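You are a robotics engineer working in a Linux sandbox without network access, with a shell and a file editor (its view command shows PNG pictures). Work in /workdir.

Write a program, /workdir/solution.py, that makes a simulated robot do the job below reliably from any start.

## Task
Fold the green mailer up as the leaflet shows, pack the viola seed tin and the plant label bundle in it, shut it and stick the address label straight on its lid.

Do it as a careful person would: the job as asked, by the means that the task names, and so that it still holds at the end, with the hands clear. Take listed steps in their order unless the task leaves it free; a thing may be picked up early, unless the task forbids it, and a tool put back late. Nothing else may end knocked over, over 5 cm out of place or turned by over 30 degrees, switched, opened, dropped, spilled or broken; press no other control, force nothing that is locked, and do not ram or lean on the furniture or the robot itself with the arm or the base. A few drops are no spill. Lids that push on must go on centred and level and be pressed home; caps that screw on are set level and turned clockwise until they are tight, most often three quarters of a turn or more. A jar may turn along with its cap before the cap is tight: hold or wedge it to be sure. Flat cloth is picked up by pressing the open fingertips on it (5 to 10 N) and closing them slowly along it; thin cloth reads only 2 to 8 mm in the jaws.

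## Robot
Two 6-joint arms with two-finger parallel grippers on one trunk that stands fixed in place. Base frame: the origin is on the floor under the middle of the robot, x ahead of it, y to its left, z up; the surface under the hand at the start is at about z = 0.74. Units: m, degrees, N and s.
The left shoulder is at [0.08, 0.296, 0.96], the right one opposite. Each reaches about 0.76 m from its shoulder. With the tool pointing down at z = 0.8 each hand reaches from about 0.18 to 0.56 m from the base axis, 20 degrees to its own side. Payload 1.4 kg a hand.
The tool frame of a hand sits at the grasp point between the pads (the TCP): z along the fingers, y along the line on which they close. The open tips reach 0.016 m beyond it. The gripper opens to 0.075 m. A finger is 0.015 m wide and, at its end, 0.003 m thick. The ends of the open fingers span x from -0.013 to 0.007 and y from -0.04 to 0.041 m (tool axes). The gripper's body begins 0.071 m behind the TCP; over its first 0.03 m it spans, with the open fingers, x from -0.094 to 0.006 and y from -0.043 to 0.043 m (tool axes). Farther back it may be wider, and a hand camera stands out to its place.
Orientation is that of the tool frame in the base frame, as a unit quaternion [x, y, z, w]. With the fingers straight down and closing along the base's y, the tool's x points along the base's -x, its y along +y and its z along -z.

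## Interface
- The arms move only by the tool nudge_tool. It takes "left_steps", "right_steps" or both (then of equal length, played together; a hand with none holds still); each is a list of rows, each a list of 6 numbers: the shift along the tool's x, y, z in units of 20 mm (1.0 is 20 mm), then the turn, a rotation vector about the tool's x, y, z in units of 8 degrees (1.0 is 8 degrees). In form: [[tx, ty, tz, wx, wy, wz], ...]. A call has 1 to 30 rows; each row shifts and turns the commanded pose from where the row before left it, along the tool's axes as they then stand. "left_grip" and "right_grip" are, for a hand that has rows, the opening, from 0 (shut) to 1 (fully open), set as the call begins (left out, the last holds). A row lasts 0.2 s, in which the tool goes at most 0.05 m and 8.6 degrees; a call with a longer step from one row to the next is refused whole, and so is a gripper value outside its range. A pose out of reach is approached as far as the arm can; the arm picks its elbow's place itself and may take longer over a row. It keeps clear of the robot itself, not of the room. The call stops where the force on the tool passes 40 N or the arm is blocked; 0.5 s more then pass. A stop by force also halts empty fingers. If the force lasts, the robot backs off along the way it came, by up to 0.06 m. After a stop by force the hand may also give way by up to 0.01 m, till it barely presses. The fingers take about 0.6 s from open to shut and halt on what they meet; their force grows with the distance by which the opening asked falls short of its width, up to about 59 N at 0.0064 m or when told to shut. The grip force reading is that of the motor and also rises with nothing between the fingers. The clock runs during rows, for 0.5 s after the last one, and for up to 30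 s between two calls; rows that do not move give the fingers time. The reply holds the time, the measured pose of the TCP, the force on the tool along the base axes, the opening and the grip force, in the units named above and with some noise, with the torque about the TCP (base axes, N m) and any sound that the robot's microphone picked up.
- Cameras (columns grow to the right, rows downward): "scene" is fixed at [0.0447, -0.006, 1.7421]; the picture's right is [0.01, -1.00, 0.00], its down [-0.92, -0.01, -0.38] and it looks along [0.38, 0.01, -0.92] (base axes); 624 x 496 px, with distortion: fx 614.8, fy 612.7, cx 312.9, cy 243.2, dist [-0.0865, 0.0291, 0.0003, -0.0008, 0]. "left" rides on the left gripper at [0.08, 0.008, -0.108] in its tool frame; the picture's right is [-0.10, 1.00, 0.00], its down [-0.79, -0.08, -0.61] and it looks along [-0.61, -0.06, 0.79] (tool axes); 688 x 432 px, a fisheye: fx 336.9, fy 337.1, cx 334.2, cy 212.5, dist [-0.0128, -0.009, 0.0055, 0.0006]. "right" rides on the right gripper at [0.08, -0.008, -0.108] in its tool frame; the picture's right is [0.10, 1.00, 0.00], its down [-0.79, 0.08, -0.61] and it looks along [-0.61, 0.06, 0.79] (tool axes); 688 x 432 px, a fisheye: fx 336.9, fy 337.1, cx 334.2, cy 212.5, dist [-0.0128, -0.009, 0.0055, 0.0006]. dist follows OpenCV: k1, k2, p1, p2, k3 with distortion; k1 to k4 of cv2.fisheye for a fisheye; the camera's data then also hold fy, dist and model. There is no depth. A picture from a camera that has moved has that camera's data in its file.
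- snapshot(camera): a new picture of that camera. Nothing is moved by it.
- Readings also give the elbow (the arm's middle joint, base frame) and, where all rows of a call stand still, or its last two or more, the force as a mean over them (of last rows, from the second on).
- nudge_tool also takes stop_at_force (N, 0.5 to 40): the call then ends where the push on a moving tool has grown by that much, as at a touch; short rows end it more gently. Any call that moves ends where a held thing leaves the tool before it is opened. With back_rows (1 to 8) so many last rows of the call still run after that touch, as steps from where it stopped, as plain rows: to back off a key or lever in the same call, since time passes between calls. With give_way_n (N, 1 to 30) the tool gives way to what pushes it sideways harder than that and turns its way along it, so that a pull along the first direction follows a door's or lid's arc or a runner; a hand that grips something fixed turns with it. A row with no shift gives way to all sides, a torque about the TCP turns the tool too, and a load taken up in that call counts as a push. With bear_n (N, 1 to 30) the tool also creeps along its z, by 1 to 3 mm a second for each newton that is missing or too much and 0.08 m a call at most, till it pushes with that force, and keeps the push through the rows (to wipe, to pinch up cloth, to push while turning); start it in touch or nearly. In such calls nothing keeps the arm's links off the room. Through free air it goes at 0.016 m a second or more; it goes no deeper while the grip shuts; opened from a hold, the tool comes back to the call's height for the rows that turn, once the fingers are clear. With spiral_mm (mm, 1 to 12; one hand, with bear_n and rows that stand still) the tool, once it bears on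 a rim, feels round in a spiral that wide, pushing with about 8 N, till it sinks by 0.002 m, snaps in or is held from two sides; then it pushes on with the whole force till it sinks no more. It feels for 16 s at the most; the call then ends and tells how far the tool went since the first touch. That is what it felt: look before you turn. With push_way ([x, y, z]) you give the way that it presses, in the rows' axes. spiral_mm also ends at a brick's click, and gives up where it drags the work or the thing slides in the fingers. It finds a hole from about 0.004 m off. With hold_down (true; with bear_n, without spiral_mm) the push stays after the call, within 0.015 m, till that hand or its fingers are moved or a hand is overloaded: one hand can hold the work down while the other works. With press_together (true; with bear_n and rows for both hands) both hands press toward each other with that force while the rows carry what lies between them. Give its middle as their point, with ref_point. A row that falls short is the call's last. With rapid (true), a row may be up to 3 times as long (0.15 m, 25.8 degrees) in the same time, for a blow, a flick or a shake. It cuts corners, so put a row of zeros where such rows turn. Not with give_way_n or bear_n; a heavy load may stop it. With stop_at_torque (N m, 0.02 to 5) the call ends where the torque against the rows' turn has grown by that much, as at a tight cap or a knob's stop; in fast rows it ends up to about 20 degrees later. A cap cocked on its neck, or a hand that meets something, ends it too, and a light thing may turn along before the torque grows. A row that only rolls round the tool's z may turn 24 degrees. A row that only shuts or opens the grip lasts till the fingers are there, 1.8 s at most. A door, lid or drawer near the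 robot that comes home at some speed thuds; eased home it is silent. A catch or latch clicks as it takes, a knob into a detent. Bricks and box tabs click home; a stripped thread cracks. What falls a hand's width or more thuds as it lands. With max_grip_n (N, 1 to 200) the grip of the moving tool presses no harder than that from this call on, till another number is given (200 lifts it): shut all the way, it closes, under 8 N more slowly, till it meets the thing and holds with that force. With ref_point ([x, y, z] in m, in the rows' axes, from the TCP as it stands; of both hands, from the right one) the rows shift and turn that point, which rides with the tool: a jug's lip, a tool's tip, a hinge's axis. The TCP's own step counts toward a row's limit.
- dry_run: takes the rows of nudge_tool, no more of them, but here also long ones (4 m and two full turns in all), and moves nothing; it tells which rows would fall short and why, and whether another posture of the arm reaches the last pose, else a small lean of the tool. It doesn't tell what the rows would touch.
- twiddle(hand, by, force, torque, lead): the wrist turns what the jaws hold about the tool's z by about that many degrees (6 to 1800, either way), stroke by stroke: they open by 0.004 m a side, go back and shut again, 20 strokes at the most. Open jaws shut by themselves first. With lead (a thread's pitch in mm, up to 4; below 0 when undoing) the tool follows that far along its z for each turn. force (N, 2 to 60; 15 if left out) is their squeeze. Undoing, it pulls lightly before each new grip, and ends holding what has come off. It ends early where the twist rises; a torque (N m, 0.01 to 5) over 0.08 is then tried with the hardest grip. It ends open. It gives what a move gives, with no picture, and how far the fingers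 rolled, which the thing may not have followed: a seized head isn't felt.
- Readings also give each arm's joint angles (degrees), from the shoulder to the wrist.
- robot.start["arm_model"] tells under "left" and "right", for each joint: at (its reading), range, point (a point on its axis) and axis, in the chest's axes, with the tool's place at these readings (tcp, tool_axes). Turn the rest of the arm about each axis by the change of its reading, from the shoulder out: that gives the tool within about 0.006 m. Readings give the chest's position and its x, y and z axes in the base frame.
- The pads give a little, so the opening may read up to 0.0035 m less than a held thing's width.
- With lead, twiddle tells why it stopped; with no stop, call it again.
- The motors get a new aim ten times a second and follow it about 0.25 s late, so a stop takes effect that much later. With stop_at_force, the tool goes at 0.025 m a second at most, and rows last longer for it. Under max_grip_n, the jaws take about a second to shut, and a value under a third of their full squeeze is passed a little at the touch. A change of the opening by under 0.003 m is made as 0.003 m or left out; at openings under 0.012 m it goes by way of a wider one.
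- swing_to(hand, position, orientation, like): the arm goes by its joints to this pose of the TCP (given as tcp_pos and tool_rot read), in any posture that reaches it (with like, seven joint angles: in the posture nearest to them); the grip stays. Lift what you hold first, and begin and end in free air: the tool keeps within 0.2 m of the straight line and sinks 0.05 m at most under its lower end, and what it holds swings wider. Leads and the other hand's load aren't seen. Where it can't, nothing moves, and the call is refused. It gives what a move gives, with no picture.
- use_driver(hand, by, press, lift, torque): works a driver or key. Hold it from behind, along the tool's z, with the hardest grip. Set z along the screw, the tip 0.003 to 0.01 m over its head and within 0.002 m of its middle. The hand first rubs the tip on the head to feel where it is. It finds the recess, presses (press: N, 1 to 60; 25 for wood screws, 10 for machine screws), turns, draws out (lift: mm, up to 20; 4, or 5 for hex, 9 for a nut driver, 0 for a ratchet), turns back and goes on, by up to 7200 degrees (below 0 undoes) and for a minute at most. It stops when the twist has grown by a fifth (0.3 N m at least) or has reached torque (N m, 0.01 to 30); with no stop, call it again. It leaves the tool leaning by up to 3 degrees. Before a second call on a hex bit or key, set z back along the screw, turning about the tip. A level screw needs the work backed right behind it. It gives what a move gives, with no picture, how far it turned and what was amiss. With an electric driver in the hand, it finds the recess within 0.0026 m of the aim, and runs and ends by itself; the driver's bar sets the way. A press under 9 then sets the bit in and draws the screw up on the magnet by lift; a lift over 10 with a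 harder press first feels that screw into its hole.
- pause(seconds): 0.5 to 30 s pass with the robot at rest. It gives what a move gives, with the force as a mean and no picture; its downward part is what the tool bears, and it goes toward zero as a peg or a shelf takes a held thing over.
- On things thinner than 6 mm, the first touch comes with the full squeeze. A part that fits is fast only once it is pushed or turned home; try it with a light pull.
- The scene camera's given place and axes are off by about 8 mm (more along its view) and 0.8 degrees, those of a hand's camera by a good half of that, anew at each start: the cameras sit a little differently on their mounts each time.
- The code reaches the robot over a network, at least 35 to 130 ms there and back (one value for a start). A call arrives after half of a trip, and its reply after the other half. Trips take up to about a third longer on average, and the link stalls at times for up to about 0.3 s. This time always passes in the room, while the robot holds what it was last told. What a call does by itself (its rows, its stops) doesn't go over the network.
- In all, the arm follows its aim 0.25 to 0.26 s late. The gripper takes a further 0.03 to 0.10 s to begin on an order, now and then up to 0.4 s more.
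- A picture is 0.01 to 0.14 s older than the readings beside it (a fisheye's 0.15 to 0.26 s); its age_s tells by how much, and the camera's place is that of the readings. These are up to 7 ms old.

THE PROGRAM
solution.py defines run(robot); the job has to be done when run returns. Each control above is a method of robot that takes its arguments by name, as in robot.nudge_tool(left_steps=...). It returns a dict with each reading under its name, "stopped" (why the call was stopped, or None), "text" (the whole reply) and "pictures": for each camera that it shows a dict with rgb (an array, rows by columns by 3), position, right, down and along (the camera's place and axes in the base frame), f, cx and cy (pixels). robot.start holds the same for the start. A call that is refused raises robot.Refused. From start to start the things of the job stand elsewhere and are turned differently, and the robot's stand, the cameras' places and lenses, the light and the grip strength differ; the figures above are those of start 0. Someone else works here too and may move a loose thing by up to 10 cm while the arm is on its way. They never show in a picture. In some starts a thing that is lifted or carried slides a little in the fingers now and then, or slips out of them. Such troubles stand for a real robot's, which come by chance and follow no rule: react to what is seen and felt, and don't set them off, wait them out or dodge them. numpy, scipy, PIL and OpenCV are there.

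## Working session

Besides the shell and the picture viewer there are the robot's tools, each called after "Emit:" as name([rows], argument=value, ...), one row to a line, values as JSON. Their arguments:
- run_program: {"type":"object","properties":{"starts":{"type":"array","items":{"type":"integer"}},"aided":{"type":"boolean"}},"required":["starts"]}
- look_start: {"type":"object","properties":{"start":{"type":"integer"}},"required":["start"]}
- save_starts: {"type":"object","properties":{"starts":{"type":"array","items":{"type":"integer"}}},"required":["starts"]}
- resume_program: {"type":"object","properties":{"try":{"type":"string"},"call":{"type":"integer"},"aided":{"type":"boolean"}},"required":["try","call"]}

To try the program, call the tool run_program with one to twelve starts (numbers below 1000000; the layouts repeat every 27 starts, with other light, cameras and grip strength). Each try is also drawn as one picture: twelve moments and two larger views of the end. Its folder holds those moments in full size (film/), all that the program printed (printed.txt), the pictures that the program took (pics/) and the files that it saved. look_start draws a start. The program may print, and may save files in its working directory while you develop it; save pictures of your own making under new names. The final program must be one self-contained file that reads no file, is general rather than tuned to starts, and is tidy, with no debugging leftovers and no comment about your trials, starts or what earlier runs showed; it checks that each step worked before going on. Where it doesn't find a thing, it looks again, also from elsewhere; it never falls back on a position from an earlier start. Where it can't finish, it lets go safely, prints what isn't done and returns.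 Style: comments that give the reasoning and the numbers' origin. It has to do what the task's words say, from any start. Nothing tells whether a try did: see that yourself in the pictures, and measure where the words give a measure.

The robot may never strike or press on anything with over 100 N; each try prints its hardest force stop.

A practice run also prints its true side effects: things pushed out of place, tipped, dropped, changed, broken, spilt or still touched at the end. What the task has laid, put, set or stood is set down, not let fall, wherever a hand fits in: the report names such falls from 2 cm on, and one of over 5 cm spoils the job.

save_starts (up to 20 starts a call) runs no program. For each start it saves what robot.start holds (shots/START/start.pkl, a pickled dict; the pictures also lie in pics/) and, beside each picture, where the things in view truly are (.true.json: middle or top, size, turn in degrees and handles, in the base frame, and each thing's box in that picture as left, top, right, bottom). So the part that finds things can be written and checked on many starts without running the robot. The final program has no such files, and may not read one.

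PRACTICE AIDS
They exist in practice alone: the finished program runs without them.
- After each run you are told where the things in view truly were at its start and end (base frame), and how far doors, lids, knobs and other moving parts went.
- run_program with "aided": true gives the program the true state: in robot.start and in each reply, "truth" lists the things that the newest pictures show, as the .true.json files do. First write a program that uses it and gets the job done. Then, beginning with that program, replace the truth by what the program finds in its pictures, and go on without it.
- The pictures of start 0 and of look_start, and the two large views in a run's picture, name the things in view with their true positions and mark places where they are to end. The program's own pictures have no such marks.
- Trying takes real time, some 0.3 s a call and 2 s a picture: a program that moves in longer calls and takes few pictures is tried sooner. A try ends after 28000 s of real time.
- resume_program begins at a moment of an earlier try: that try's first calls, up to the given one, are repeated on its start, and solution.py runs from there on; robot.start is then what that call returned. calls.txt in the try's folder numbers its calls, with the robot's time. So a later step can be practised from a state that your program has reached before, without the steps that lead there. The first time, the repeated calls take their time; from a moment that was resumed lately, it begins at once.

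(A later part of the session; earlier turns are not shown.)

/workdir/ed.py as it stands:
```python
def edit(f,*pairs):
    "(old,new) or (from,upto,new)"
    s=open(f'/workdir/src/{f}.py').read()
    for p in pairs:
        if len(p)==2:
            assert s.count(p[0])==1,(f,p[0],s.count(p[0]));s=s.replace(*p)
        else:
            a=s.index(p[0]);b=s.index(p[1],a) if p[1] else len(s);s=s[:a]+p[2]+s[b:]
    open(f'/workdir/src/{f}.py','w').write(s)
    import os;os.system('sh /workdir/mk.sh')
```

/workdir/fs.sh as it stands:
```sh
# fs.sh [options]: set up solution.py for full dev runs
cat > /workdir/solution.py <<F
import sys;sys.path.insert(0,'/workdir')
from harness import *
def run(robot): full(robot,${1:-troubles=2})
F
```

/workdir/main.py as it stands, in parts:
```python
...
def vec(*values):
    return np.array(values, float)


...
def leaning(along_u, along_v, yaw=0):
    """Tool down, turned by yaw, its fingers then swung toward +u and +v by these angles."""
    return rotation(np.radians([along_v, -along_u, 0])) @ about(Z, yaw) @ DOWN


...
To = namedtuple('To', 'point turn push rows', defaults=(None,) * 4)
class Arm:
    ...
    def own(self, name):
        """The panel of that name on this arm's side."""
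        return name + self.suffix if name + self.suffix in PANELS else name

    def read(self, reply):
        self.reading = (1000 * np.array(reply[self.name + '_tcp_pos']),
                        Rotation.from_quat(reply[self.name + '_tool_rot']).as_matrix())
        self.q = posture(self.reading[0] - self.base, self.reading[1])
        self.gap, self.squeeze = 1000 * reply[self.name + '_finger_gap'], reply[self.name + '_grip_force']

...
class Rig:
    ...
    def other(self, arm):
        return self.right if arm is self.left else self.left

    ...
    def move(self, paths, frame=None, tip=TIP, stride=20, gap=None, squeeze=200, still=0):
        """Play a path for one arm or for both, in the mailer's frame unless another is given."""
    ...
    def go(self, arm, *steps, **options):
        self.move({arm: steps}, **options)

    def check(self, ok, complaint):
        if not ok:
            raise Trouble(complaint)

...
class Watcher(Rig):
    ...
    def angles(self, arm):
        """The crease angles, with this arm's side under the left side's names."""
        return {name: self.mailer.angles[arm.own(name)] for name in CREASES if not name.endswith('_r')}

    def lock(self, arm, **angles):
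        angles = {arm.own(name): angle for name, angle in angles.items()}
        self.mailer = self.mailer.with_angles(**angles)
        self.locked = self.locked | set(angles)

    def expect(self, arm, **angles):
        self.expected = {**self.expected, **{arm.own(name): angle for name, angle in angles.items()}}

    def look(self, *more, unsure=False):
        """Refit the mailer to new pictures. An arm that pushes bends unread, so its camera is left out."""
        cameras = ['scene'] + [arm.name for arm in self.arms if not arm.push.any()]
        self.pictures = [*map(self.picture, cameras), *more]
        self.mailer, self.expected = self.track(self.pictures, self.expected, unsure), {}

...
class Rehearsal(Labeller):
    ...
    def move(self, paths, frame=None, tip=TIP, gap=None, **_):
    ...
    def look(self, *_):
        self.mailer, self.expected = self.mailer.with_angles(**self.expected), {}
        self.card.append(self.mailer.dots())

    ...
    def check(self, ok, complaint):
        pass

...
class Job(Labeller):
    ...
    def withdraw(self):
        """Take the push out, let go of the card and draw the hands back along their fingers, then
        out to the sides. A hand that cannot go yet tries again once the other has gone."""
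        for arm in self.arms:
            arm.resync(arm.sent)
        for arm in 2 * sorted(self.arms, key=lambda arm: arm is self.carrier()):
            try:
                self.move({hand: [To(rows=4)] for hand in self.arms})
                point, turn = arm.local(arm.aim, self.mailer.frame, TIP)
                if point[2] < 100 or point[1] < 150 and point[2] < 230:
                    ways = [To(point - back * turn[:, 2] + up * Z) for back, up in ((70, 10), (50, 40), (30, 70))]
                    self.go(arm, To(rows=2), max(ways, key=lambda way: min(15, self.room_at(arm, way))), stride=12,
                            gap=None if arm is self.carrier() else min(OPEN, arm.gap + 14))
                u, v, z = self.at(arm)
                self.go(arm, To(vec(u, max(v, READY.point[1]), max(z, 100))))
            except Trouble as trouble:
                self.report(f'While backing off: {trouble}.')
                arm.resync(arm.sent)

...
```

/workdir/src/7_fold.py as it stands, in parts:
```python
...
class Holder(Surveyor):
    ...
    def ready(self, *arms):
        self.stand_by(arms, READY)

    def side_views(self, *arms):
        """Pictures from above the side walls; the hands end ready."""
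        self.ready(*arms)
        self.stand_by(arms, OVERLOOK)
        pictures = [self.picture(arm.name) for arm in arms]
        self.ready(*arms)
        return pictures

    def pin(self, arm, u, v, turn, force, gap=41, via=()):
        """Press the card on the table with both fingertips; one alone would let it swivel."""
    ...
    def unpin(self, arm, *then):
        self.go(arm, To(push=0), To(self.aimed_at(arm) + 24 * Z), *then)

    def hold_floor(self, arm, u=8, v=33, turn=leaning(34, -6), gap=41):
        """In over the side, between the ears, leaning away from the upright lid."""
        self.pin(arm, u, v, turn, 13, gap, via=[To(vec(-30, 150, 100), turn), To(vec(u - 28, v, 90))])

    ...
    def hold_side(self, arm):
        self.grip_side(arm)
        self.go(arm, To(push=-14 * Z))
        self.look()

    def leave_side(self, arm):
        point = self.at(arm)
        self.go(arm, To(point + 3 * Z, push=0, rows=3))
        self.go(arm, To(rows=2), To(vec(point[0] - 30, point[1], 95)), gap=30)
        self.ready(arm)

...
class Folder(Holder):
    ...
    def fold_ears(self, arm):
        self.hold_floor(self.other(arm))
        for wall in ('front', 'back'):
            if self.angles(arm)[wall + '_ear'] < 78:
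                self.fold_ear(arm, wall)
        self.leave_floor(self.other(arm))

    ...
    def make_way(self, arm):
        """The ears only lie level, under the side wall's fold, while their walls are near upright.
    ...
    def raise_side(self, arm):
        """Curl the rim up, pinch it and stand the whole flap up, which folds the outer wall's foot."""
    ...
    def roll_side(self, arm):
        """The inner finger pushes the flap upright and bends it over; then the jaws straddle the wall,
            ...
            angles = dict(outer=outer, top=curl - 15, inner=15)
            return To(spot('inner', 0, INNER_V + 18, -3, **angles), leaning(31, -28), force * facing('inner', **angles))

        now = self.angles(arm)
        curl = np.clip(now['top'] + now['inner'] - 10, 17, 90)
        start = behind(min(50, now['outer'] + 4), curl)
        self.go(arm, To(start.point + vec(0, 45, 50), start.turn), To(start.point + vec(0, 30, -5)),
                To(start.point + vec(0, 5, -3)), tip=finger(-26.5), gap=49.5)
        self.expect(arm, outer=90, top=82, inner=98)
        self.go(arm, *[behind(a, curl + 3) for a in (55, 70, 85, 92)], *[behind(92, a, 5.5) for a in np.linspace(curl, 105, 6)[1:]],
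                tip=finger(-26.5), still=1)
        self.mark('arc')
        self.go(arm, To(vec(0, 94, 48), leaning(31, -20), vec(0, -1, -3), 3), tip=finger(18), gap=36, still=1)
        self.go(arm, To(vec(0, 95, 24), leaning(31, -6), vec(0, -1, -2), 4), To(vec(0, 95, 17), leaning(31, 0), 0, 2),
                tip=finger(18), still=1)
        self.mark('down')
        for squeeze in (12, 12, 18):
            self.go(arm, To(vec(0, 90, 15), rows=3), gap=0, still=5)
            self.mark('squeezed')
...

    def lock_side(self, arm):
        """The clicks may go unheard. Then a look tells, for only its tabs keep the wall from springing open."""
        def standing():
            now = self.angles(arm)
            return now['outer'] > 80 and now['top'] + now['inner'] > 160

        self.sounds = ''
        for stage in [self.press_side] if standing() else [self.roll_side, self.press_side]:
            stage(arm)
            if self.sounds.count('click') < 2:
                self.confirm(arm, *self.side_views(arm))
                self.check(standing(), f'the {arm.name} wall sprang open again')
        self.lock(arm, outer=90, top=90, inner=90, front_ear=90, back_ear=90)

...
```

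```bash
cd /workdir && python - <<'E'
from ed import edit
s=open('src/7_fold.py').read()
a=s.index("    def lock_side(self, arm):")
old=s[a:]
new='''    def double_side(self, arm):
        helper = self.other(arm)
        if self.angles(arm)['outer'] < 22 and min(self.angles(arm)[ear] for ear in ('front_ear', 'back_ear')) < 65:
            self.fold_ears(arm)
        if helper.own('outer') in self.locked:
            self.hold_side(helper)
        else:
            self.hold_floor(helper)
        if self.angles(arm)['outer'] < 30:
            self.make_way(arm)
            self.raise_side(arm)
        self.make_way(arm)
        if helper.own('outer') not in self.locked:  # on the floor it would be in the way
            self.pin(helper, 0, 130, leaning(32, -12), 12, via=[To(vec(-25, 40, 90)), To(vec(-25, 130, 90))])
            self.make_way(arm)  # its wrist may have brushed the lid
        self.roll_side(arm)
        if helper.own('outer') in self.locked:
            self.leave_side(helper)
        else:
            self.unpin(helper)
            self.ready(helper)

    def fold_side(self, arm):
        """The clicks may go unheard. Then a look tells, for only its tabs keep the wall from springing open."""
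        def standing():
            now = self.angles(arm)
            return now['outer'] > 80 and now['top'] + now['inner'] > 160

        self.sounds = ''
        for stage in [self.press_side] if standing() else [self.double_side, self.press_side]:
            stage(arm)
            heard = self.sounds.count('click') >= 2
            self.look(*[] if heard else self.side_views(arm))
            self.check(heard or standing(), f'the {arm.name} wall sprang open again')
        self.lock(arm, outer=90, top=90, inner=90, front_ear=90, back_ear=90)

'''
print(repr(old[-60:]))
edit('7_fold',(old,new),("""        self.expect(arm, outer=90, top=82, inner=98)
        self.go(arm, *[behind""","""        self.expect(arm, outer=90, top=82, inner=98)
        self.sounds = ''
        self.go(arm, *[behind"""))
edit('A_job',("""                self.move({hand: [To(rows=4)] for hand in self.arms})
""","""                with suppress(Trouble):  # hands that are in each other's way can only go one by one
                    self.move({hand: [To(rows=4)] for hand in self.arms})
"""))
E
cat harness.py | head -120; cat w14.py
```

```text
'elper)\n            self.ready(helper)\n        self.look()\n\n\n'
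"dev harness: logging, checkpoints, truth"
import sys,os,pickle,time,traceback,numpy as np
sys.path.insert(0,'/workdir')
import main
from main import *
np.set_printoptions(suppress=True,linewidth=200,precision=1)
SHORT={'fw':'front','bw':'back','l':'lid','tf':'tuck'}
for c,s in(('l',''),('r','_r')):
    for k,v in dict(fe='front_ear',be='back_ear',lw='wing',ow='outer',wt='top',iw='inner').items(): SHORT[c+k]=v+s
LONG={v:k for k,v in SHORT.items()}
import box
MID={SHORT.get(k,'floor'):v for k,v in box.MID.items()}
def brief(an,low=2.5): return ' '.join(f'{LONG[k]}={v:.0f}' for k,v in an.items() if abs(v)>=low)
class Spy:
    def __init__(s,robot):
        s.robot=robot;s.start=robot.start;s.Refused=robot.Refused;s.n=0;s.T={};s.age={};s.f=open('log.txt','w');s.logs=[];s.upd(robot.start);s.clock=0;s.looks=[]
    def say(s,*a): print(*a,file=s.f,flush=True)
    def upd(s,r):
        for t in r.get('truth',[]): s.T[t['name']]=t;s.age[t['name']]=s.n
    def __getattr__(s,name):
        def f(**k):
            try: r=getattr(s.robot,name)(**k)
            except s.robot.Refused as e: s.n+=1;s.say('  ! refused',s.n,name,str(e)[:150]);raise
            s.n+=1
            if name=='snapshot': s.upd(r)
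            s.clock=r.get('clock',s.clock)
            for l in r['text'].split('\n'):
                if any(w in l for w in('heard','reach','short','stopped','leant','thud')): s.say('  !',s.n,l[:130])
            s.logs.append((name,k,{a:b for a,b in r.items() if a!='pictures'},s.n));return r
        return f
    def mailer(s,prior,age=3):
        "true mailer from the middles of its panels; unseen creases keep the prior"
        an=dict(prior.angles);obs={};known=set()
        for n,t in s.T.items():
            if s.n-s.age[n]<age and n.startswith('green mailer') and 'inside' not in n and 'centre' in t:
                k=SHORT.get(''.join(w[0] for w in n.split()[2:]),'floor');obs[k]=np.array(t['centre'])*1000
                if 'now' in t: an[k]=t['now'];known.add(k)
        if len(obs)<2: return prior,known
        free=[k for k in CREASES if k not in known];a0=np.array([an[k] for k in free],float)
        def res(x):
            a=dict(an,**dict(zip(free,x[3:])));o,R=flat_frame(*x[:3])
            return np.r_[np.concatenate([R@spot(k,*MID[k],**a)+o-p for k,p in obs.items()]),(x[3:]-a0)*0.01]
        x=least_squares(res,np.r_[prior.pose,a0]).x
        return Mailer(x[:3],dict(an,**dict(zip(free,x[3:])))),known
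def slim(p):
    "a picture small enough to keep"
    q=Picture.__new__(Picture);q.__dict__.update({k:v for k,v in p.__dict__.items() if k in('focal','middle','fisheye','lens','eye','axes','told','table_colour')})
    return dict(q.__dict__,raw=cv2.imencode('.png',p.raw)[1],arm=p.arm.name if p.arm else None)
def unslim(d):
    p=Picture(dict(f=d['focal'][0],fy=d['focal'][1],cx=d['middle'][0],cy=d['middle'][1],model='fisheye' if d['fisheye'] else '',dist=d['lens'],position=d['eye']/1000,right=d['axes'][:,0],down=d['axes'][:,1],along=d['axes'][:,2],rgb=cv2.imdecode(d['raw'],1)),d['table_colour'])
    p.raw=cv2.imdecode(d['raw'],1);p.arm=d['arm'];return p
def dev(cls,cheat=True,marks=True):
    class Dev(cls):
        def picture(s,camera,shot=None):
            shot=shot or s.call('snapshot',camera=camera)['pictures'][camera]
            p=super().picture(camera,shot);p.raw=shot['rgb'];return p
        def true(s,age=3):
            s.truth,s.known=s.robot.mailer(getattr(s,'truth',s.mailer),age);return s.truth
        def track(s,pictures,spans,unsure):
            true=s.true(3);prior=s.mailer;t=time.time()
            m=true if cheat else super().track(pictures,spans,unsure)
            s.robot.looks.append(dict(n=s.robot.n,pictures=[slim(p) for p in pictures],spans=spans,prior=(prior.pose,prior.angles),true=(true.pose,true.angles),known=s.known,got=(m.pose,m.angles),locked=set(s.locked)))
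            if not hasattr(s,'bias'): s.bias=m.pose-true.pose
            e=m.pose-true.pose-s.bias;bad=' '.join(f'{LONG[k]}={m.angles[k]:.0f}({true.angles[k]:.0f})' for k in CREASES if k in s.known and k not in s.locked and abs(m.angles[k]-true.angles[k])>6)
            s.robot.say(s.robot.n,'LOOK',np.round(m.pose).astype(int),s.changed(m.angles),*(['POSE',e] if norm(e*[1,1,2])>3.5 else []),*(['ERR',bad] if bad else []),*([f'ex {x:.2f}'] if (x:=explained(m,pictures))<0.85 else []))
            return m
        def true_frame(s,name,z=TABLE_Z):
            t=s.robot.T[name];c=np.array(t['centre'])*1000
            return flat_frame(c[0],c[1],t['yaw']+(0 if t['size'][0]>t['size'][1] else 90),z)
        def tell(s,*names):
            o,ax=s.true().frame
            for n in names:
                t=s.robot.T[n];s.robot.say('     ',n,(np.array(t['centre'])*1000-o)@ax,'yaw',round(t['yaw']-s.truth.pose[2],1),'tilt',t['tilt'],'age',s.robot.n-s.robot.age[n])
        def changed(s,an):
            old=getattr(s,'said',{});new={k:v for k,v in an.items() if abs(v-old.get(k,0))>=2.5};s.said={**old,**new}
            return brief(new,0)
        def mark(s,tag):
            if not marks: return
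            s.robot.snapshot(camera='scene');t=s.true(1);b=getattr(s,'bias',np.zeros(3));d=s.mailer.frame[1].T@(t.frame[0]+b*[1,1,0]-s.mailer.frame[0])
            hands=' '.join(f"{a.name[0].upper()}{np.round(s.at(a)).astype(int)}{np.round(s.at(a)-s.aimed_at(a)).astype(int)}g{a.gap:.1f}" for a in s.arms if s.at(a)[1]<185 or s.at(a)[2]<100)
            s.robot.say(s.robot.n,' ',tag,s.changed({k:t.angles[k] for k in s.known}),'| d',np.round(d[:2]),round(t.pose[2]+b[2]-s.mailer.pose[2]),hands)
    return Dev
def save(job,name):
    d={k:v for k,v in job.__dict__.items() if k!='robot' and not callable(v)}
    pickle.dump((d,job.robot.n),open(f'{name}.ck','wb'));job.robot.say('== checkpoint',name,'call',job.robot.n,'clock',job.robot.clock)
def load(cls,robot,f):
    import glob
    job=cls.__new__(cls);d,n=pickle.load(open(glob.glob(f)[0],'rb'));job.__dict__.update(d);job.robot=robot;robot.n=n
    for a in job.arms: a.read(robot.start)
    job.sweeps=getattr(job,'sweeps',dict(left=int(job.mailer.angles['wing']>60),right=int(job.mailer.angles['wing_r']>60)));job.catches=getattr(job,'catches',0)
    job.choice=getattr(job,'choice',0);job.pictures=[p for p in job.pictures if hasattr(p,'edges')]
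    return job
def guard(spy,f):
    try: f()
    except Exception: spy.say(traceback.format_exc()[-700:])
    finally: pickle.dump(spy.logs,open('logs.pkl','wb'));pickle.dump(spy.looks,open('looks.pkl','wb'))
LACKS=['card','path','floor']+[a+b for a in 'LR' for b in('j0','j1','j2','j3','j4','j5','chest','room','edge')]
def lacks(n,i):
    names=['card','floor']+[a+b for a in 'LR' for b in('j0','j1','j2','j3','j4','j5','chest','room','motor','lid','edge')]
    return ' '.join(f'{k}={v:.0f}' for k,v in zip(names,n.lacks[:,i]) if v>=1.5)
class Stop(Exception): pass
def devjob(marks=True,until=None,troubles=99):
    class J(dev(Job,False,marks)):
        def planned(s,n,pose,x):
            if n is None: s.robot.say('   plan ->',pose,*(['for',x] if norm(pose-x) else []))
            elif n.costs(pose[None],x)[0]>4: s.robot.say('   plan',pose.round(),lacks(n,0))
        def attempt(s,title,*a,**k):
            i=len(s.done)
            if until is not None and i>until: raise Stop
            if i: save(s,f's{i}',title)
            return super().attempt(title,*a,**k)
        def report(s,text):
            s.robot.say(s.robot.n,'TROUBLE',text);print(s.robot.n,text);s.ntroubles=getattr(s,'ntroubles',0)+1
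            if s.ntroubles>troubles: raise Stop
    return J
def save(job,name,title=''):
    d={k:v for k,v in job.__dict__.items() if k not in('robot','ntroubles') and not callable(v)}
    d['pictures']=d.get('pictures',[])[:1]
    pickle.dump((d,job.robot.n),open(f'{name}.ck','wb'));job.robot.say('==',name,title,'call',job.robot.n,'clock',job.robot.clock,'MB',__import__('resource').getrusage(0).ru_maxrss//1024)
def guard(spy,f):
"cost of a step at its checkpoint pose, and the best anywhere"
import sys,glob
from harness import *
for run in sys.argv[2:]:
  d=glob.glob(f'/workdir/runs/{run}*')[0]
  for i in map(int,sys.argv[1].split(',')):
    job=Job.__new__(Job);job.__dict__.update(pickle.load(open(f'{d}/s{i}.ck','rb'))[0])
    title,step,options=job.steps()[i];out=[]
    for o,extra in options.items():
        r=Rehearsal(job,step,*o);c=r.costs(job.mailer.pose[None])[0];l=lacks(r,0)
        C=ndimage.uniform_filter(r.costs(POSES).reshape(POSE_SHAPE),3).ravel();b=C.argmin();r.costs(POSES[b][None])
        out.append(f'{o[0].name[0]} here {c:.0f} ({l}) best {C[b]:.0f} {POSES[b].astype(int)} ({lacks(r,0)}) n<9 {(C<9).sum()}')
    print(run,i,' | '.join(out),flush=True)
```

```bash
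cd /workdir && python - <<'E'
from ed import edit
edit('7_fold',("""        self.lock(arm, outer=90, top=90, inner=90, front_ear=90, back_ear=90)

""","""        self.lock(arm, outer=90, top=90, inner=90, front_ear=90, back_ear=90)
        self.look()

"""))
E
tail -22 src/7_fold.py; timeout 200 python w14.py 6,7 152_start458 152_start474 2>&1 | cut -c1-260; sh fs.sh troubles=4; cp -r src old/src_2215
```

```text
        self.roll_side(arm)
        if helper.own('outer') in self.locked:
            self.leave_side(helper)
        else:
            self.unpin(helper)
            self.ready(helper)

    def fold_side(self, arm):
        """The clicks may go unheard. Then a look tells, for only its tabs keep the wall from springing open."""
        def standing():
            now = self.angles(arm)
            return now['outer'] > 80 and now['top'] + now['inner'] > 160

        self.sounds = ''
        for stage in [self.press_side] if standing() else [self.double_side, self.press_side]:
            stage(arm)
            heard = self.sounds.count('click') >= 2
            self.look(*[] if heard else self.side_views(arm))
            self.check(heard or standing(), f'the {arm.name} wall sprang open again')
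        self.lock(arm, outer=90, top=90, inner=90, front_ear=90, back_ear=90)
        self.look()

152_start458 6 l here 13 (Lj3=4) best -0 [450  90  16] () n<9 99 | r here 1970 (Rj2=30 Rj3=3 Rroom=3 Rmotor=32) best 25 [390 165   4] (Rroom=3) n<9 0
152_start458 7 r here 255 (Rroom=16) best 4 [390 165  16] (Rroom=3) n<9 26
152_start474 6 l here 5781 (Lj2=68 Lj3=31 Lj5=2 Lchest=11 Lmotor=2 Rchest=8) best 496 [ 360 -135   12] (card=2 Lchest=21) n<9 0 | r here 281 (Rchest=17) best 2 [430 105 -12] () n<9 8
152_start474 7 l here 18 (Lj3=4) best -0 [450  90  12] () n<9 624
```

Emit:
run_program(starts=[458,465,467,468,471,474,475,476,477,478], aided=true)

```text
start 458: the program ran to its end; ended at 1279 s after 636 calls; force stops 0; side effects: none; picture: runs/153_start458/film.png
truly, at the start (base frame, m): green mailer middle [0.283, 0.176, 0.741], turned -91.0 degrees; viola seed tin middle [0.284, 0.469, 0.748], turned -146.0 degrees; green mailer inside top [0.287, 0.176, 0.743], turned -91.0 degrees; plant label bundle middle [0.423, 0.414, 0.748], turned 161.0 degrees; address label middle [0.389, -0.252, 0.815], turned -101.0 degrees; green mailer right outer wall middle [0.281, 0.052, 0.741], turned to -0.0 degrees (shut 90.0, open 0.0); green mailer right wall top middle [0.281, 0.019, 0.741], turned to 0.0 degrees (shut 90.0, open 0.0); green mailer right inner wall middle [0.28, -0.015, 0.741], turned to 0.0 degrees (shut 90.0, open 0.0); green mailer right front ear middle [0.199, 0.064, 0.741], turned to -0.0 degrees (shut 90.0, open 0.0); green mailer left inner wall middle [0.286, 0.368, 0.741], turned to 0.0 degrees (shut 90.0, open 0.0); green mailer right back ear middle [0.364, 0.062, 0.741], turned to 0.0 degrees (shut 90.0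, open 0.0); green mailer left wall top middle [0.286, 0.334, 0.741], turned to 0.0 degrees (shut 90.0, open 0.0); green mailer left back ear middle [0.368, 0.288, 0.741], turned to 0.0 degrees (shut 90.0, open 0.0); green mailer left outer wall middle [0.285, 0.3, 0.741], turned to -0.0 degrees (shut 90.0, open 0.0); green mailer front wall middle [0.199, 0.178, 0.741], turned to -0.0 degrees (shut 90.0, open 0.0); green mailer back wall middle [0.367, 0.175, 0.741], turned to -0.0 degrees (shut 90.0, open 0.0)
truly, at the end (base frame, m): address label middle [0.387, 0.02, 0.802], turned -84.0 degrees; green mailer right wall top middle [0.393, -0.048, 0.802], turned to 92.7 degrees (shut 90.0, open 0.0); green mailer left wall top middle [0.376, 0.131, 0.803], turned to 88.9 degrees (shut 90.0, open 0.0); label feeder middle [0.429, -0.259, 0.777], turned -101.0 degrees; green mailer right outer wall middle [0.393, -0.052, 0.772], turned to 89.6 degrees (shut 90.0, open 0.0); green mailer left outer wall middle [0.376, 0.135, 0.772], turned to 89.5 degrees (shut 90.0, open 0.0); green mailer right inner wall middle [0.393, -0.045, 0.772], turned to 86.7 degrees (shut 90.0, open 0.0); green mailer right lid wing middle [0.393, -0.04, 0.778], turned to 90.7 degrees (shut 90.0, open 0.0); green mailer left inner wall middle [0.377, 0.128, 0.773], turned to 90.4 degrees (shut 90.0, open 0.0); green mailer left lid wing middle [0.378, 0.123, 0.778], turned to 90.6 degrees (shut 90.0, open 0.0); green mailer lid middle [0.385, 0.042, 0.8], turned to 91.4 degrees (shut 90.0, open 0.0); green mailer front wall middle [0.331, 0.037, 0.772], turned to 89.3 degrees (shut 90.0, open 0.0); green mailer back wall middle [0.437, 0.046, 0.772], turned to 91.1 degrees (shut 90.0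, open 0.0); leaflet middle [0.758, 0.003, 0.873], turned -92.0 degrees; cover card middle [0.358, 0.635, 0.751], turned -89.0 degrees; pink blotter middle [0.273, 0.635, 0.751], turned -91.0 degrees
truly, parts that move: green mailer right outer wall turns from 90 (shut) to 0 (open) degrees: -0 at the start, -0.1 to 90.4 on the way, 89.6 at the end; green mailer right wall top turns from 90 (shut) to 0 (open) degrees: 0 at the start, 0 to 99.4 on the way, 92.7 at the end; green mailer right inner wall turns from 90 (shut) to 0 (open) degrees: 0 at the start, -0.1 to 110 on the way, 86.7 at the end; green mailer right front ear turns from 90 (shut) to 0 (open) degrees: -0 at the start, -32.4 to 143.5 on the way, 89.5 at the end; green mailer left inner wall turns from 90 (shut) to 0 (open) degrees: 0 at the start, -0.1 to 110.4 on the way, 90.4 at the end; green mailer right back ear turns from 90 (shut) to 0 (open) degrees: 0 at the start, -24.8 to 159.6 on the way, 89.5 at the end; green mailer left wall top turns from 90 (shut) to 0 (open) degrees: 0 at the start, -0.1 to 94.9 on the way, 88.9 at the end; green mailer left back ear turns from 90 (shut) to 0 (open) degrees: 0 at the start, -24.8 to 162 on the way, 89.5 at the end
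The mailer is folded, packed, shut and labelled.

start 465: the program ran to its end; ended at 1380 s after 661 calls; force stops 0; side effects: none; picture: runs/153_start465/film.png
truly, at the start (base frame, m): green mailer middle [0.394, 0.012, 0.741], turned -99.0 degrees; viola seed tin middle [0.43, 0.302, 0.748], turned 36.0 degrees; green mailer inside top [0.398, 0.011, 0.743], turned -99.0 degrees; plant label bundle middle [0.597, 0.277, 0.748], turned -156.0 degrees; address label middle [0.619, -0.221, 0.815], turned -94.0 degrees; green mailer right front ear middle [0.295, -0.087, 0.741], turned to -0.0 degrees (shut 90.0, open 0.0); green mailer right outer wall middle [0.374, -0.111, 0.741], turned to -0.0 degrees (shut 90.0, open 0.0); green mailer right wall top middle [0.369, -0.144, 0.741], turned to 0.0 degrees (shut 90.0, open 0.0); green mailer left inner wall middle [0.424, 0.2, 0.741], turned to 0.0 degrees (shut 90.0, open 0.0); green mailer right inner wall middle [0.364, -0.177, 0.741], turned to 0.0 degrees (shut 90.0, open 0.0); green mailer front wall middle [0.311, 0.025, 0.741], turned to -0.0 degrees (shut 90.0, open 0.0); green mailer left wall top middle [0.419, 0.168, 0.741], turned to 0.0 degrees (shut 90.0, open 0.0); green mailer left front ear middle [0.331, 0.137, 0.741], turned to -0.0 degrees (shut 90.0, open 0.0); green mailer right back ear middle [0.458, -0.113, 0.741], turned to 0.0 degrees (shut 90.0, open 0.0); green mailer left outer wall middle [0.414, 0.134, 0.741], turned to -0.0 degrees (shut 90.0, open 0.0); green mailer back wall middle [0.477, -0.002, 0.741], turned to -0.0 degrees (shut 90.0, open 0.0)
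truly, at the end (base frame, m): address label middle [0.415, -0.011, 0.802], turned -94.0 degrees; green mailer right wall top middle [0.408, -0.082, 0.802], turned to 92.3 degrees (shut 90.0, open 0.0); green mailer left wall top middle [0.421, 0.098, 0.802], turned to 91.9 degrees (shut 90.0, open 0.0); green mailer right outer wall middle [0.407, -0.085, 0.772], turned to 89.6 degrees (shut 90.0, open 0.0); green mailer left outer wall middle [0.422, 0.101, 0.772], turned to 89.6 degrees (shut 90.0, open 0.0); green mailer right inner wall middle [0.408, -0.078, 0.772], turned to 87.1 degrees (shut 90.0, open 0.0); green mailer right lid wing middle [0.41, -0.073, 0.778], turned to 90.9 degrees (shut 90.0, open 0.0); green mailer left lid wing middle [0.422, 0.09, 0.778], turned to 89.0 degrees (shut 90.0, open 0.0); green mailer left inner wall middle [0.421, 0.094, 0.772], turned to 87.4 degrees (shut 90.0, open 0.0); green mailer lid middle [0.415, 0.008, 0.8], turned to 91.4 degrees (shut 90.0, open 0.0); green mailer front wall middle [0.361, 0.012, 0.772], turned to 89.3 degrees (shut 90.0, open 0.0); green mailer back wall middle [0.467, 0.004, 0.772], turned to 91.1 degrees (shut 90.0, open 0.0); label feeder middle [0.659, -0.224, 0.777], turned -94.0 degrees; pink blotter middle [0.373, 0.535, 0.751], turned -91.0 degrees; cover card middle [0.458, 0.535, 0.751], turned -89.0 degrees; batten rest middle [0.506, 0.535, 0.744], turned -90.0 degrees
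truly, parts that move: green mailer right front ear turns from 90 (shut) to 0 (open) degrees: -0 at the start, -34.1 to 154.4 on the way, 89.5 at the end; green mailer right outer wall turns from 90 (shut) to 0 (open) degrees: -0 at the start, -4.4 to 90.4 on the way, 89.6 at the end; green mailer right wall top turns from 90 (shut) to 0 (open) degrees: 0 at the start, -0.2 to 95 on the way, 92.3 at the end; green mailer left inner wall turns from 90 (shut) to 0 (open) degrees: 0 at the start, -0.1 to 110 on the way, 87.4 at the end; green mailer right inner wall turns from 90 (shut) to 0 (open) degrees: 0 at the start, -0.1 to 111.6 on the way, 87.1 at the end; green mailer front wall turns from 90 (shut) to 0 (open) degrees: -0 at the start, -0 to 145.1 on the way, 89.3 at the end; green mailer left wall top turns from 90 (shut) to 0 (open) degrees: 0 at the start, 0 to 98.9 on the way, 91.9 at the end; green mailer left front ear turns from 90 (shut) to 0 (open) degrees: -0 at the start, -24.4 to 161.9 on the way, 89.5 at the end
The mailer is folded, packed, shut and labelled.

start 467: the program ran to its end; ended at 1448 s after 703 calls; force stops 0; side effects: none; picture: runs/153_start467/film.png
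truly, at the start (base frame, m): green mailer middle [0.291, 0.1, 0.741], turned -114.0 degrees; viola seed tin middle [0.523, 0.278, 0.748], turned 9.0 degrees; green mailer inside top [0.294, 0.099, 0.743], turned -114.0 degrees; plant label bundle middle [0.279, 0.403, 0.748], turned 143.0 degrees; address label middle [0.393, -0.292, 0.815], turned -100.0 degrees; green mailer right outer wall middle [0.24, -0.013, 0.741], turned to -0.0 degrees (shut 90.0, open 0.0); green mailer left front ear middle [0.261, 0.237, 0.741], turned to -0.0 degrees (shut 90.0, open 0.0); green mailer right wall top middle [0.227, -0.044, 0.741], turned to 0.0 degrees (shut 90.0, open 0.0); green mailer right back ear middle [0.32, -0.037, 0.741], turned to 0.0 degrees (shut 90.0, open 0.0); green mailer left wall top middle [0.354, 0.245, 0.741], turned to 0.0 degrees (shut 90.0, open 0.0); green mailer left inner wall middle [0.368, 0.275, 0.741], turned to 0.0 degrees (shut 90.0, open 0.0); green mailer left outer wall middle [0.341, 0.214, 0.741], turned to -0.0 degrees (shut 90.0, open 0.0); green mailer right inner wall middle [0.213, -0.075, 0.741], turned to 0.0 degrees (shut 90.0, open 0.0); green mailer right front ear middle [0.169, 0.03, 0.741], turned to -0.0 degrees (shut 90.0, open 0.0); green mailer back wall middle [0.368, 0.066, 0.741], turned to -0.0 degrees (shut 90.0, open 0.0); green mailer front wall middle [0.214, 0.134, 0.741], turned to 0.0 degrees (shut 90.0, open 0.0)
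truly, at the end (base frame, m): address label middle [0.411, -0.029, 0.802], turned -91.0 degrees; green mailer right wall top middle [0.411, -0.098, 0.802], turned to 91.7 degrees (shut 90.0, open 0.0); green mailer left wall top middle [0.414, 0.082, 0.803], turned to 87.2 degrees (shut 90.0, open 0.0); label feeder middle [0.433, -0.3, 0.777], turned -100.0 degrees; green mailer right outer wall middle [0.411, -0.101, 0.772], turned to 89.6 degrees (shut 90.0, open 0.0); green mailer left outer wall middle [0.414, 0.086, 0.772], turned to 89.6 degrees (shut 90.0, open 0.0); green mailer right lid wing middle [0.413, -0.09, 0.778], turned to 89.2 degrees (shut 90.0, open 0.0); green mailer right inner wall middle [0.411, -0.094, 0.772], turned to 87.6 degrees (shut 90.0, open 0.0); green mailer left inner wall middle [0.414, 0.079, 0.773], turned to 92.1 degrees (shut 90.0, open 0.0); green mailer left lid wing middle [0.415, 0.075, 0.778], turned to 89.0 degrees (shut 90.0, open 0.0); green mailer lid middle [0.413, -0.008, 0.8], turned to 91.5 degrees (shut 90.0, open 0.0); green mailer front wall middle [0.359, -0.007, 0.772], turned to 89.3 degrees (shut 90.0, open 0.0); green mailer tuck flap middle [0.362, -0.007, 0.771], turned to 88.1 degrees (shut 90.0, open 0.0); green mailer back wall middle [0.466, -0.009, 0.772], turned to 91.1 degrees (shut 90.0, open 0.0); leaflet middle [0.717, 0.136, 0.873], turned -87.0 degrees; blue blotter middle [0.393, 0.585, 0.751], turned -89.0 degrees
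truly, parts that move: green mailer right outer wall turns from 90 (shut) to 0 (open) degrees: -0 at the start, -0.2 to 90.3 on the way, 89.6 at the end; green mailer left front ear turns from 90 (shut) to 0 (open) degrees: -0 at the start, -33.2 to 157.6 on the way, 89.5 at the end; green mailer right wall top turns from 90 (shut) to 0 (open) degrees: 0 at the start, 0 to 99.1 on the way, 91.7 at the end; green mailer right back ear turns from 90 (shut) to 0 (open) degrees: 0 at the start, -25.8 to 158.7 on the way, 89.5 at the end; green mailer left wall top turns from 90 (shut) to 0 (open) degrees: 0 at the start, -0.3 to 94.4 on the way, 87.2 at the end; green mailer left inner wall turns from 90 (shut) to 0 (open) degrees: 0 at the start, 0 to 112.5 on the way, 92.1 at the end; green mailer left outer wall turns from 90 (shut) to 0 (open) degrees: -0 at the start, -3.7 to 90.7 on the way, 89.6 at the end; green mailer right inner wall turns from 90 (shut) to 0 (open) degrees: 0 at the start, -0.1 to 111.3 on the way, 87.6 at the end
The mailer is folded, packed, shut and labelled.

start 468: the program ran to its end; ended at 1422 s after 689 calls; force stops 0; side effects: none; picture: runs/153_start468/film.png
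truly, at the start (base frame, m): green mailer middle [0.314, -0.061, 0.741], turned -63.0 degrees; viola seed tin middle [0.262, 0.291, 0.748], turned 75.0 degrees; green mailer inside top [0.318, -0.059, 0.743], turned -63.0 degrees; plant label bundle middle [0.44, 0.319, 0.748], turned -145.0 degrees; address label middle [0.47, -0.329, 0.815], turned -111.0 degrees; green mailer front wall middle [0.24, -0.099, 0.741], turned to 0.0 degrees (shut 90.0, open 0.0); green mailer right outer wall middle [0.371, -0.172, 0.741], turned to -0.0 degrees (shut 90.0, open 0.0); green mailer back wall middle [0.39, -0.023, 0.741], turned to -0.0 degrees (shut 90.0, open 0.0); green mailer right front ear middle [0.292, -0.2, 0.741], turned to -0.0 degrees (shut 90.0, open 0.0); green mailer right back ear middle [0.439, -0.125, 0.741], turned to 0.0 degrees (shut 90.0, open 0.0); green mailer right wall top middle [0.386, -0.202, 0.741], turned to 0.0 degrees (shut 90.0, open 0.0); green mailer left back ear middle [0.337, 0.077, 0.741], turned to 0.0 degrees (shut 90.0, open 0.0); green mailer left inner wall middle [0.228, 0.109, 0.741], turned to 0.0 degrees (shut 90.0, open 0.0); green mailer left wall top middle [0.243, 0.08, 0.741], turned to 0.0 degrees (shut 90.0, open 0.0); green mailer right inner wall middle [0.401, -0.232, 0.741], turned to 0.0 degrees (shut 90.0, open 0.0); green mailer left outer wall middle [0.258, 0.049, 0.741], turned to -0.0 degrees (shut 90.0, open 0.0)
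truly, at the end (base frame, m): green mailer middle [0.366, 0.035, 0.741], turned -90.0 degrees; address label middle [0.368, 0.015, 0.802], turned -90.0 degrees; green mailer left wall top middle [0.365, 0.125, 0.802], turned to 90.8 degrees (shut 90.0, open 0.0); green mailer right wall top middle [0.366, -0.055, 0.802], turned to 92.1 degrees (shut 90.0, open 0.0); green mailer left outer wall middle [0.365, 0.128, 0.772], turned to 89.5 degrees (shut 90.0, open 0.0); green mailer right outer wall middle [0.366, -0.059, 0.772], turned to 89.6 degrees (shut 90.0, open 0.0); green mailer left lid wing middle [0.367, 0.117, 0.778], turned to 89.0 degrees (shut 90.0, open 0.0); green mailer left inner wall middle [0.365, 0.121, 0.772], turned to 88.5 degrees (shut 90.0, open 0.0); green mailer right inner wall middle [0.366, -0.051, 0.772], turned to 87.2 degrees (shut 90.0, open 0.0); green mailer right lid wing middle [0.367, -0.047, 0.778], turned to 90.9 degrees (shut 90.0, open 0.0); green mailer lid middle [0.366, 0.035, 0.8], turned to 91.5 degrees (shut 90.0, open 0.0); green mailer front wall middle [0.312, 0.035, 0.772], turned to 89.3 degrees (shut 90.0, open 0.0); green mailer tuck flap middle [0.315, 0.035, 0.771], turned to 88.1 degrees (shut 90.0, open 0.0); green mailer back wall middle [0.419, 0.035, 0.772], turned to 91.1 degrees (shut 90.0, open 0.0); label feeder middle [0.507, -0.344, 0.777], turned -111.0 degrees; cover card middle [0.308, 0.535, 0.751], turned -89.0 degrees
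truly, parts that move: green mailer front wall turns from 90 (shut) to 0 (open) degrees: 0 at the start, -0.1 to 141.9 on the way, 89.3 at the end; green mailer right outer wall turns from 90 (shut) to 0 (open) degrees: -0 at the start, -0.1 to 90.7 on the way, 89.6 at the end; green mailer back wall turns from 90 (shut) to 0 (open) degrees: -0 at the start, -0 to 93.2 on the way, 91.1 at the end; green mailer right front ear turns from 90 (shut) to 0 (open) degrees: -0 at the start, -14.6 to 155.9 on the way, 89.5 at the end; green mailer right back ear turns from 90 (shut) to 0 (open) degrees: 0 at the start, -28.9 to 162.4 on the way, 89.5 at the end; green mailer right wall top turns from 90 (shut) to 0 (open) degrees: 0 at the start, 0 to 95 on the way, 92.1 at the end; green mailer left back ear turns from 90 (shut) to 0 (open) degrees: 0 at the start, -28.9 to 161.8 on the way, 89.5 at the end; green mailer left inner wall turns from 90 (shut) to 0 (open) degrees: 0 at the start, -0.1 to 110.7 on the way, 88.5 at the end
The mailer is folded, packed, shut and labelled.

start 471: the program ran to its end; ended at 1461 s after 719 calls; force stops 1, the hardest at 40 N; side effects: none; picture: runs/153_start471/film.png
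truly, at the start (base frame, m): green mailer middle [0.37, 0.127, 0.741], turned -58.0 degrees; viola seed tin middle [0.335, 0.412, 0.748], turned 59.0 degrees; green mailer inside top [0.374, 0.129, 0.743], turned -58.0 degrees; plant label bundle middle [0.477, 0.458, 0.748], turned -79.0 degrees; address label middle [0.532, -0.207, 0.815], turned -115.0 degrees; green mailer left inner wall middle [0.27, 0.29, 0.741], turned to 0.0 degrees (shut 90.0, open 0.0); green mailer left wall top middle [0.288, 0.261, 0.741], turned to 0.0 degrees (shut 90.0, open 0.0); green mailer front wall middle [0.299, 0.083, 0.741], turned to 0.0 degrees (shut 90.0, open 0.0); green mailer left outer wall middle [0.305, 0.232, 0.741], turned to -0.0 degrees (shut 90.0, open 0.0); green mailer right front ear middle [0.359, -0.013, 0.741], turned to -0.0 degrees (shut 90.0, open 0.0); green mailer left front ear middle [0.241, 0.18, 0.741], turned to -0.0 degrees (shut 90.0, open 0.0); green mailer left back ear middle [0.381, 0.267, 0.741], turned to 0.0 degrees (shut 90.0, open 0.0); green mailer right outer wall middle [0.435, 0.021, 0.741], turned to -0.0 degrees (shut 90.0, open 0.0); green mailer right wall top middle [0.453, -0.008, 0.741], turned to 0.0 degrees (shut 90.0, open 0.0); green mailer left lid wing middle [0.458, 0.303, 0.741], turned to 0.0 degrees (shut 90.0, open 0.0); green mailer right inner wall middle [0.47, -0.036, 0.741], turned to 0.0 degrees (shut 90.0, open 0.0)
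truly, at the end (base frame, m): address label middle [0.406, -0.033, 0.802], turned -94.0 degrees; green mailer right wall top middle [0.401, -0.101, 0.803], turned to 90.1 degrees (shut 90.0, open 0.0); green mailer left wall top middle [0.413, 0.079, 0.802], turned to 92.5 degrees (shut 90.0, open 0.0); green mailer right outer wall middle [0.401, -0.104, 0.772], turned to 89.5 degrees (shut 90.0, open 0.0); green mailer left outer wall middle [0.413, 0.083, 0.772], turned to 89.6 degrees (shut 90.0, open 0.0); green mailer right lid wing middle [0.403, -0.093, 0.778], turned to 89.0 degrees (shut 90.0, open 0.0); green mailer right inner wall middle [0.402, -0.097, 0.773], turned to 89.2 degrees (shut 90.0, open 0.0); green mailer left lid wing middle [0.413, 0.072, 0.778], turned to 89.0 degrees (shut 90.0, open 0.0); green mailer left inner wall middle [0.413, 0.076, 0.772], turned to 86.8 degrees (shut 90.0, open 0.0); green mailer lid middle [0.407, -0.011, 0.8], turned to 91.4 degrees (shut 90.0, open 0.0); label feeder middle [0.569, -0.224, 0.777], turned -115.0 degrees; green mailer front wall middle [0.353, -0.007, 0.772], turned to 89.3 degrees (shut 90.0, open 0.0); green mailer back wall middle [0.46, -0.014, 0.772], turned to 91.1 degrees (shut 90.0, open 0.0); leaflet middle [0.79, 0.198, 0.873], turned -87.0 degrees
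truly, parts that move: green mailer left inner wall turns from 90 (shut) to 0 (open) degrees: 0 at the start, -0.2 to 106.1 on the way, 86.8 at the end; green mailer left wall top turns from 90 (shut) to 0 (open) degrees: 0 at the start, -0.3 to 98.9 on the way, 92.5 at the end; green mailer front wall turns from 90 (shut) to 0 (open) degrees: 0 at the start, 0 to 142.7 on the way, 89.3 at the end; green mailer left outer wall turns from 90 (shut) to 0 (open) degrees: -0 at the start, -6.1 to 90.4 on the way, 89.6 at the end; green mailer right front ear turns from 90 (shut) to 0 (open) degrees: -0 at the start, -17.4 to 151.4 on the way, 89.5 at the end; green mailer left front ear turns from 90 (shut) to 0 (open) degrees: -0 at the start, -33 to 163.7 on the way, 89.5 at the end; green mailer left back ear turns from 90 (shut) to 0 (open) degrees: 0 at the start, -30.6 to 160.3 on the way, 89.5 at the end; green mailer right outer wall turns from 90 (shut) to 0 (open) degrees: -0 at the start, -0.1 to 90.6 on the way, 89.5 at the end
569 While trying to fold the left wing: the crease wing is at 69 degrees.
The mailer is folded, packed, shut and labelled.

start 474: the program ran to its end; ended at 1433 s after 689 calls; force stops 1, the hardest at 40 N; side effects: none; picture: runs/153_start474/film.png
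truly, at the start (base frame, m): green mailer middle [0.365, 0.149, 0.741], turned -111.0 degrees; viola seed tin middle [0.273, 0.47, 0.748], turned -131.0 degrees; green mailer inside top [0.368, 0.147, 0.743], turned -111.0 degrees; plant label bundle middle [0.537, 0.429, 0.748], turned -106.0 degrees; address label middle [0.515, -0.128, 0.815], turned -94.0 degrees; green mailer right wall top middle [0.308, 0.002, 0.741], turned to 0.0 degrees (shut 90.0, open 0.0); green mailer right outer wall middle [0.32, 0.033, 0.741], turned to -0.0 degrees (shut 90.0, open 0.0); green mailer right front ear middle [0.247, 0.073, 0.741], turned to -0.0 degrees (shut 90.0, open 0.0); green mailer right inner wall middle [0.296, -0.03, 0.741], turned to 0.0 degrees (shut 90.0, open 0.0); green mailer left front ear middle [0.328, 0.284, 0.741], turned to -0.0 degrees (shut 90.0, open 0.0); green mailer left wall top middle [0.421, 0.296, 0.741], turned to 0.0 degrees (shut 90.0, open 0.0); green mailer right back ear middle [0.401, 0.013, 0.741], turned to 0.0 degrees (shut 90.0, open 0.0); green mailer left inner wall middle [0.433, 0.327, 0.741], turned to 0.0 degrees (shut 90.0, open 0.0); green mailer left outer wall middle [0.409, 0.265, 0.741], turned to -0.0 degrees (shut 90.0, open 0.0); green mailer front wall middle [0.286, 0.179, 0.741], turned to 0.0 degrees (shut 90.0, open 0.0); green mailer back wall middle [0.443, 0.119, 0.741], turned to -0.0 degrees (shut 90.0, open 0.0)
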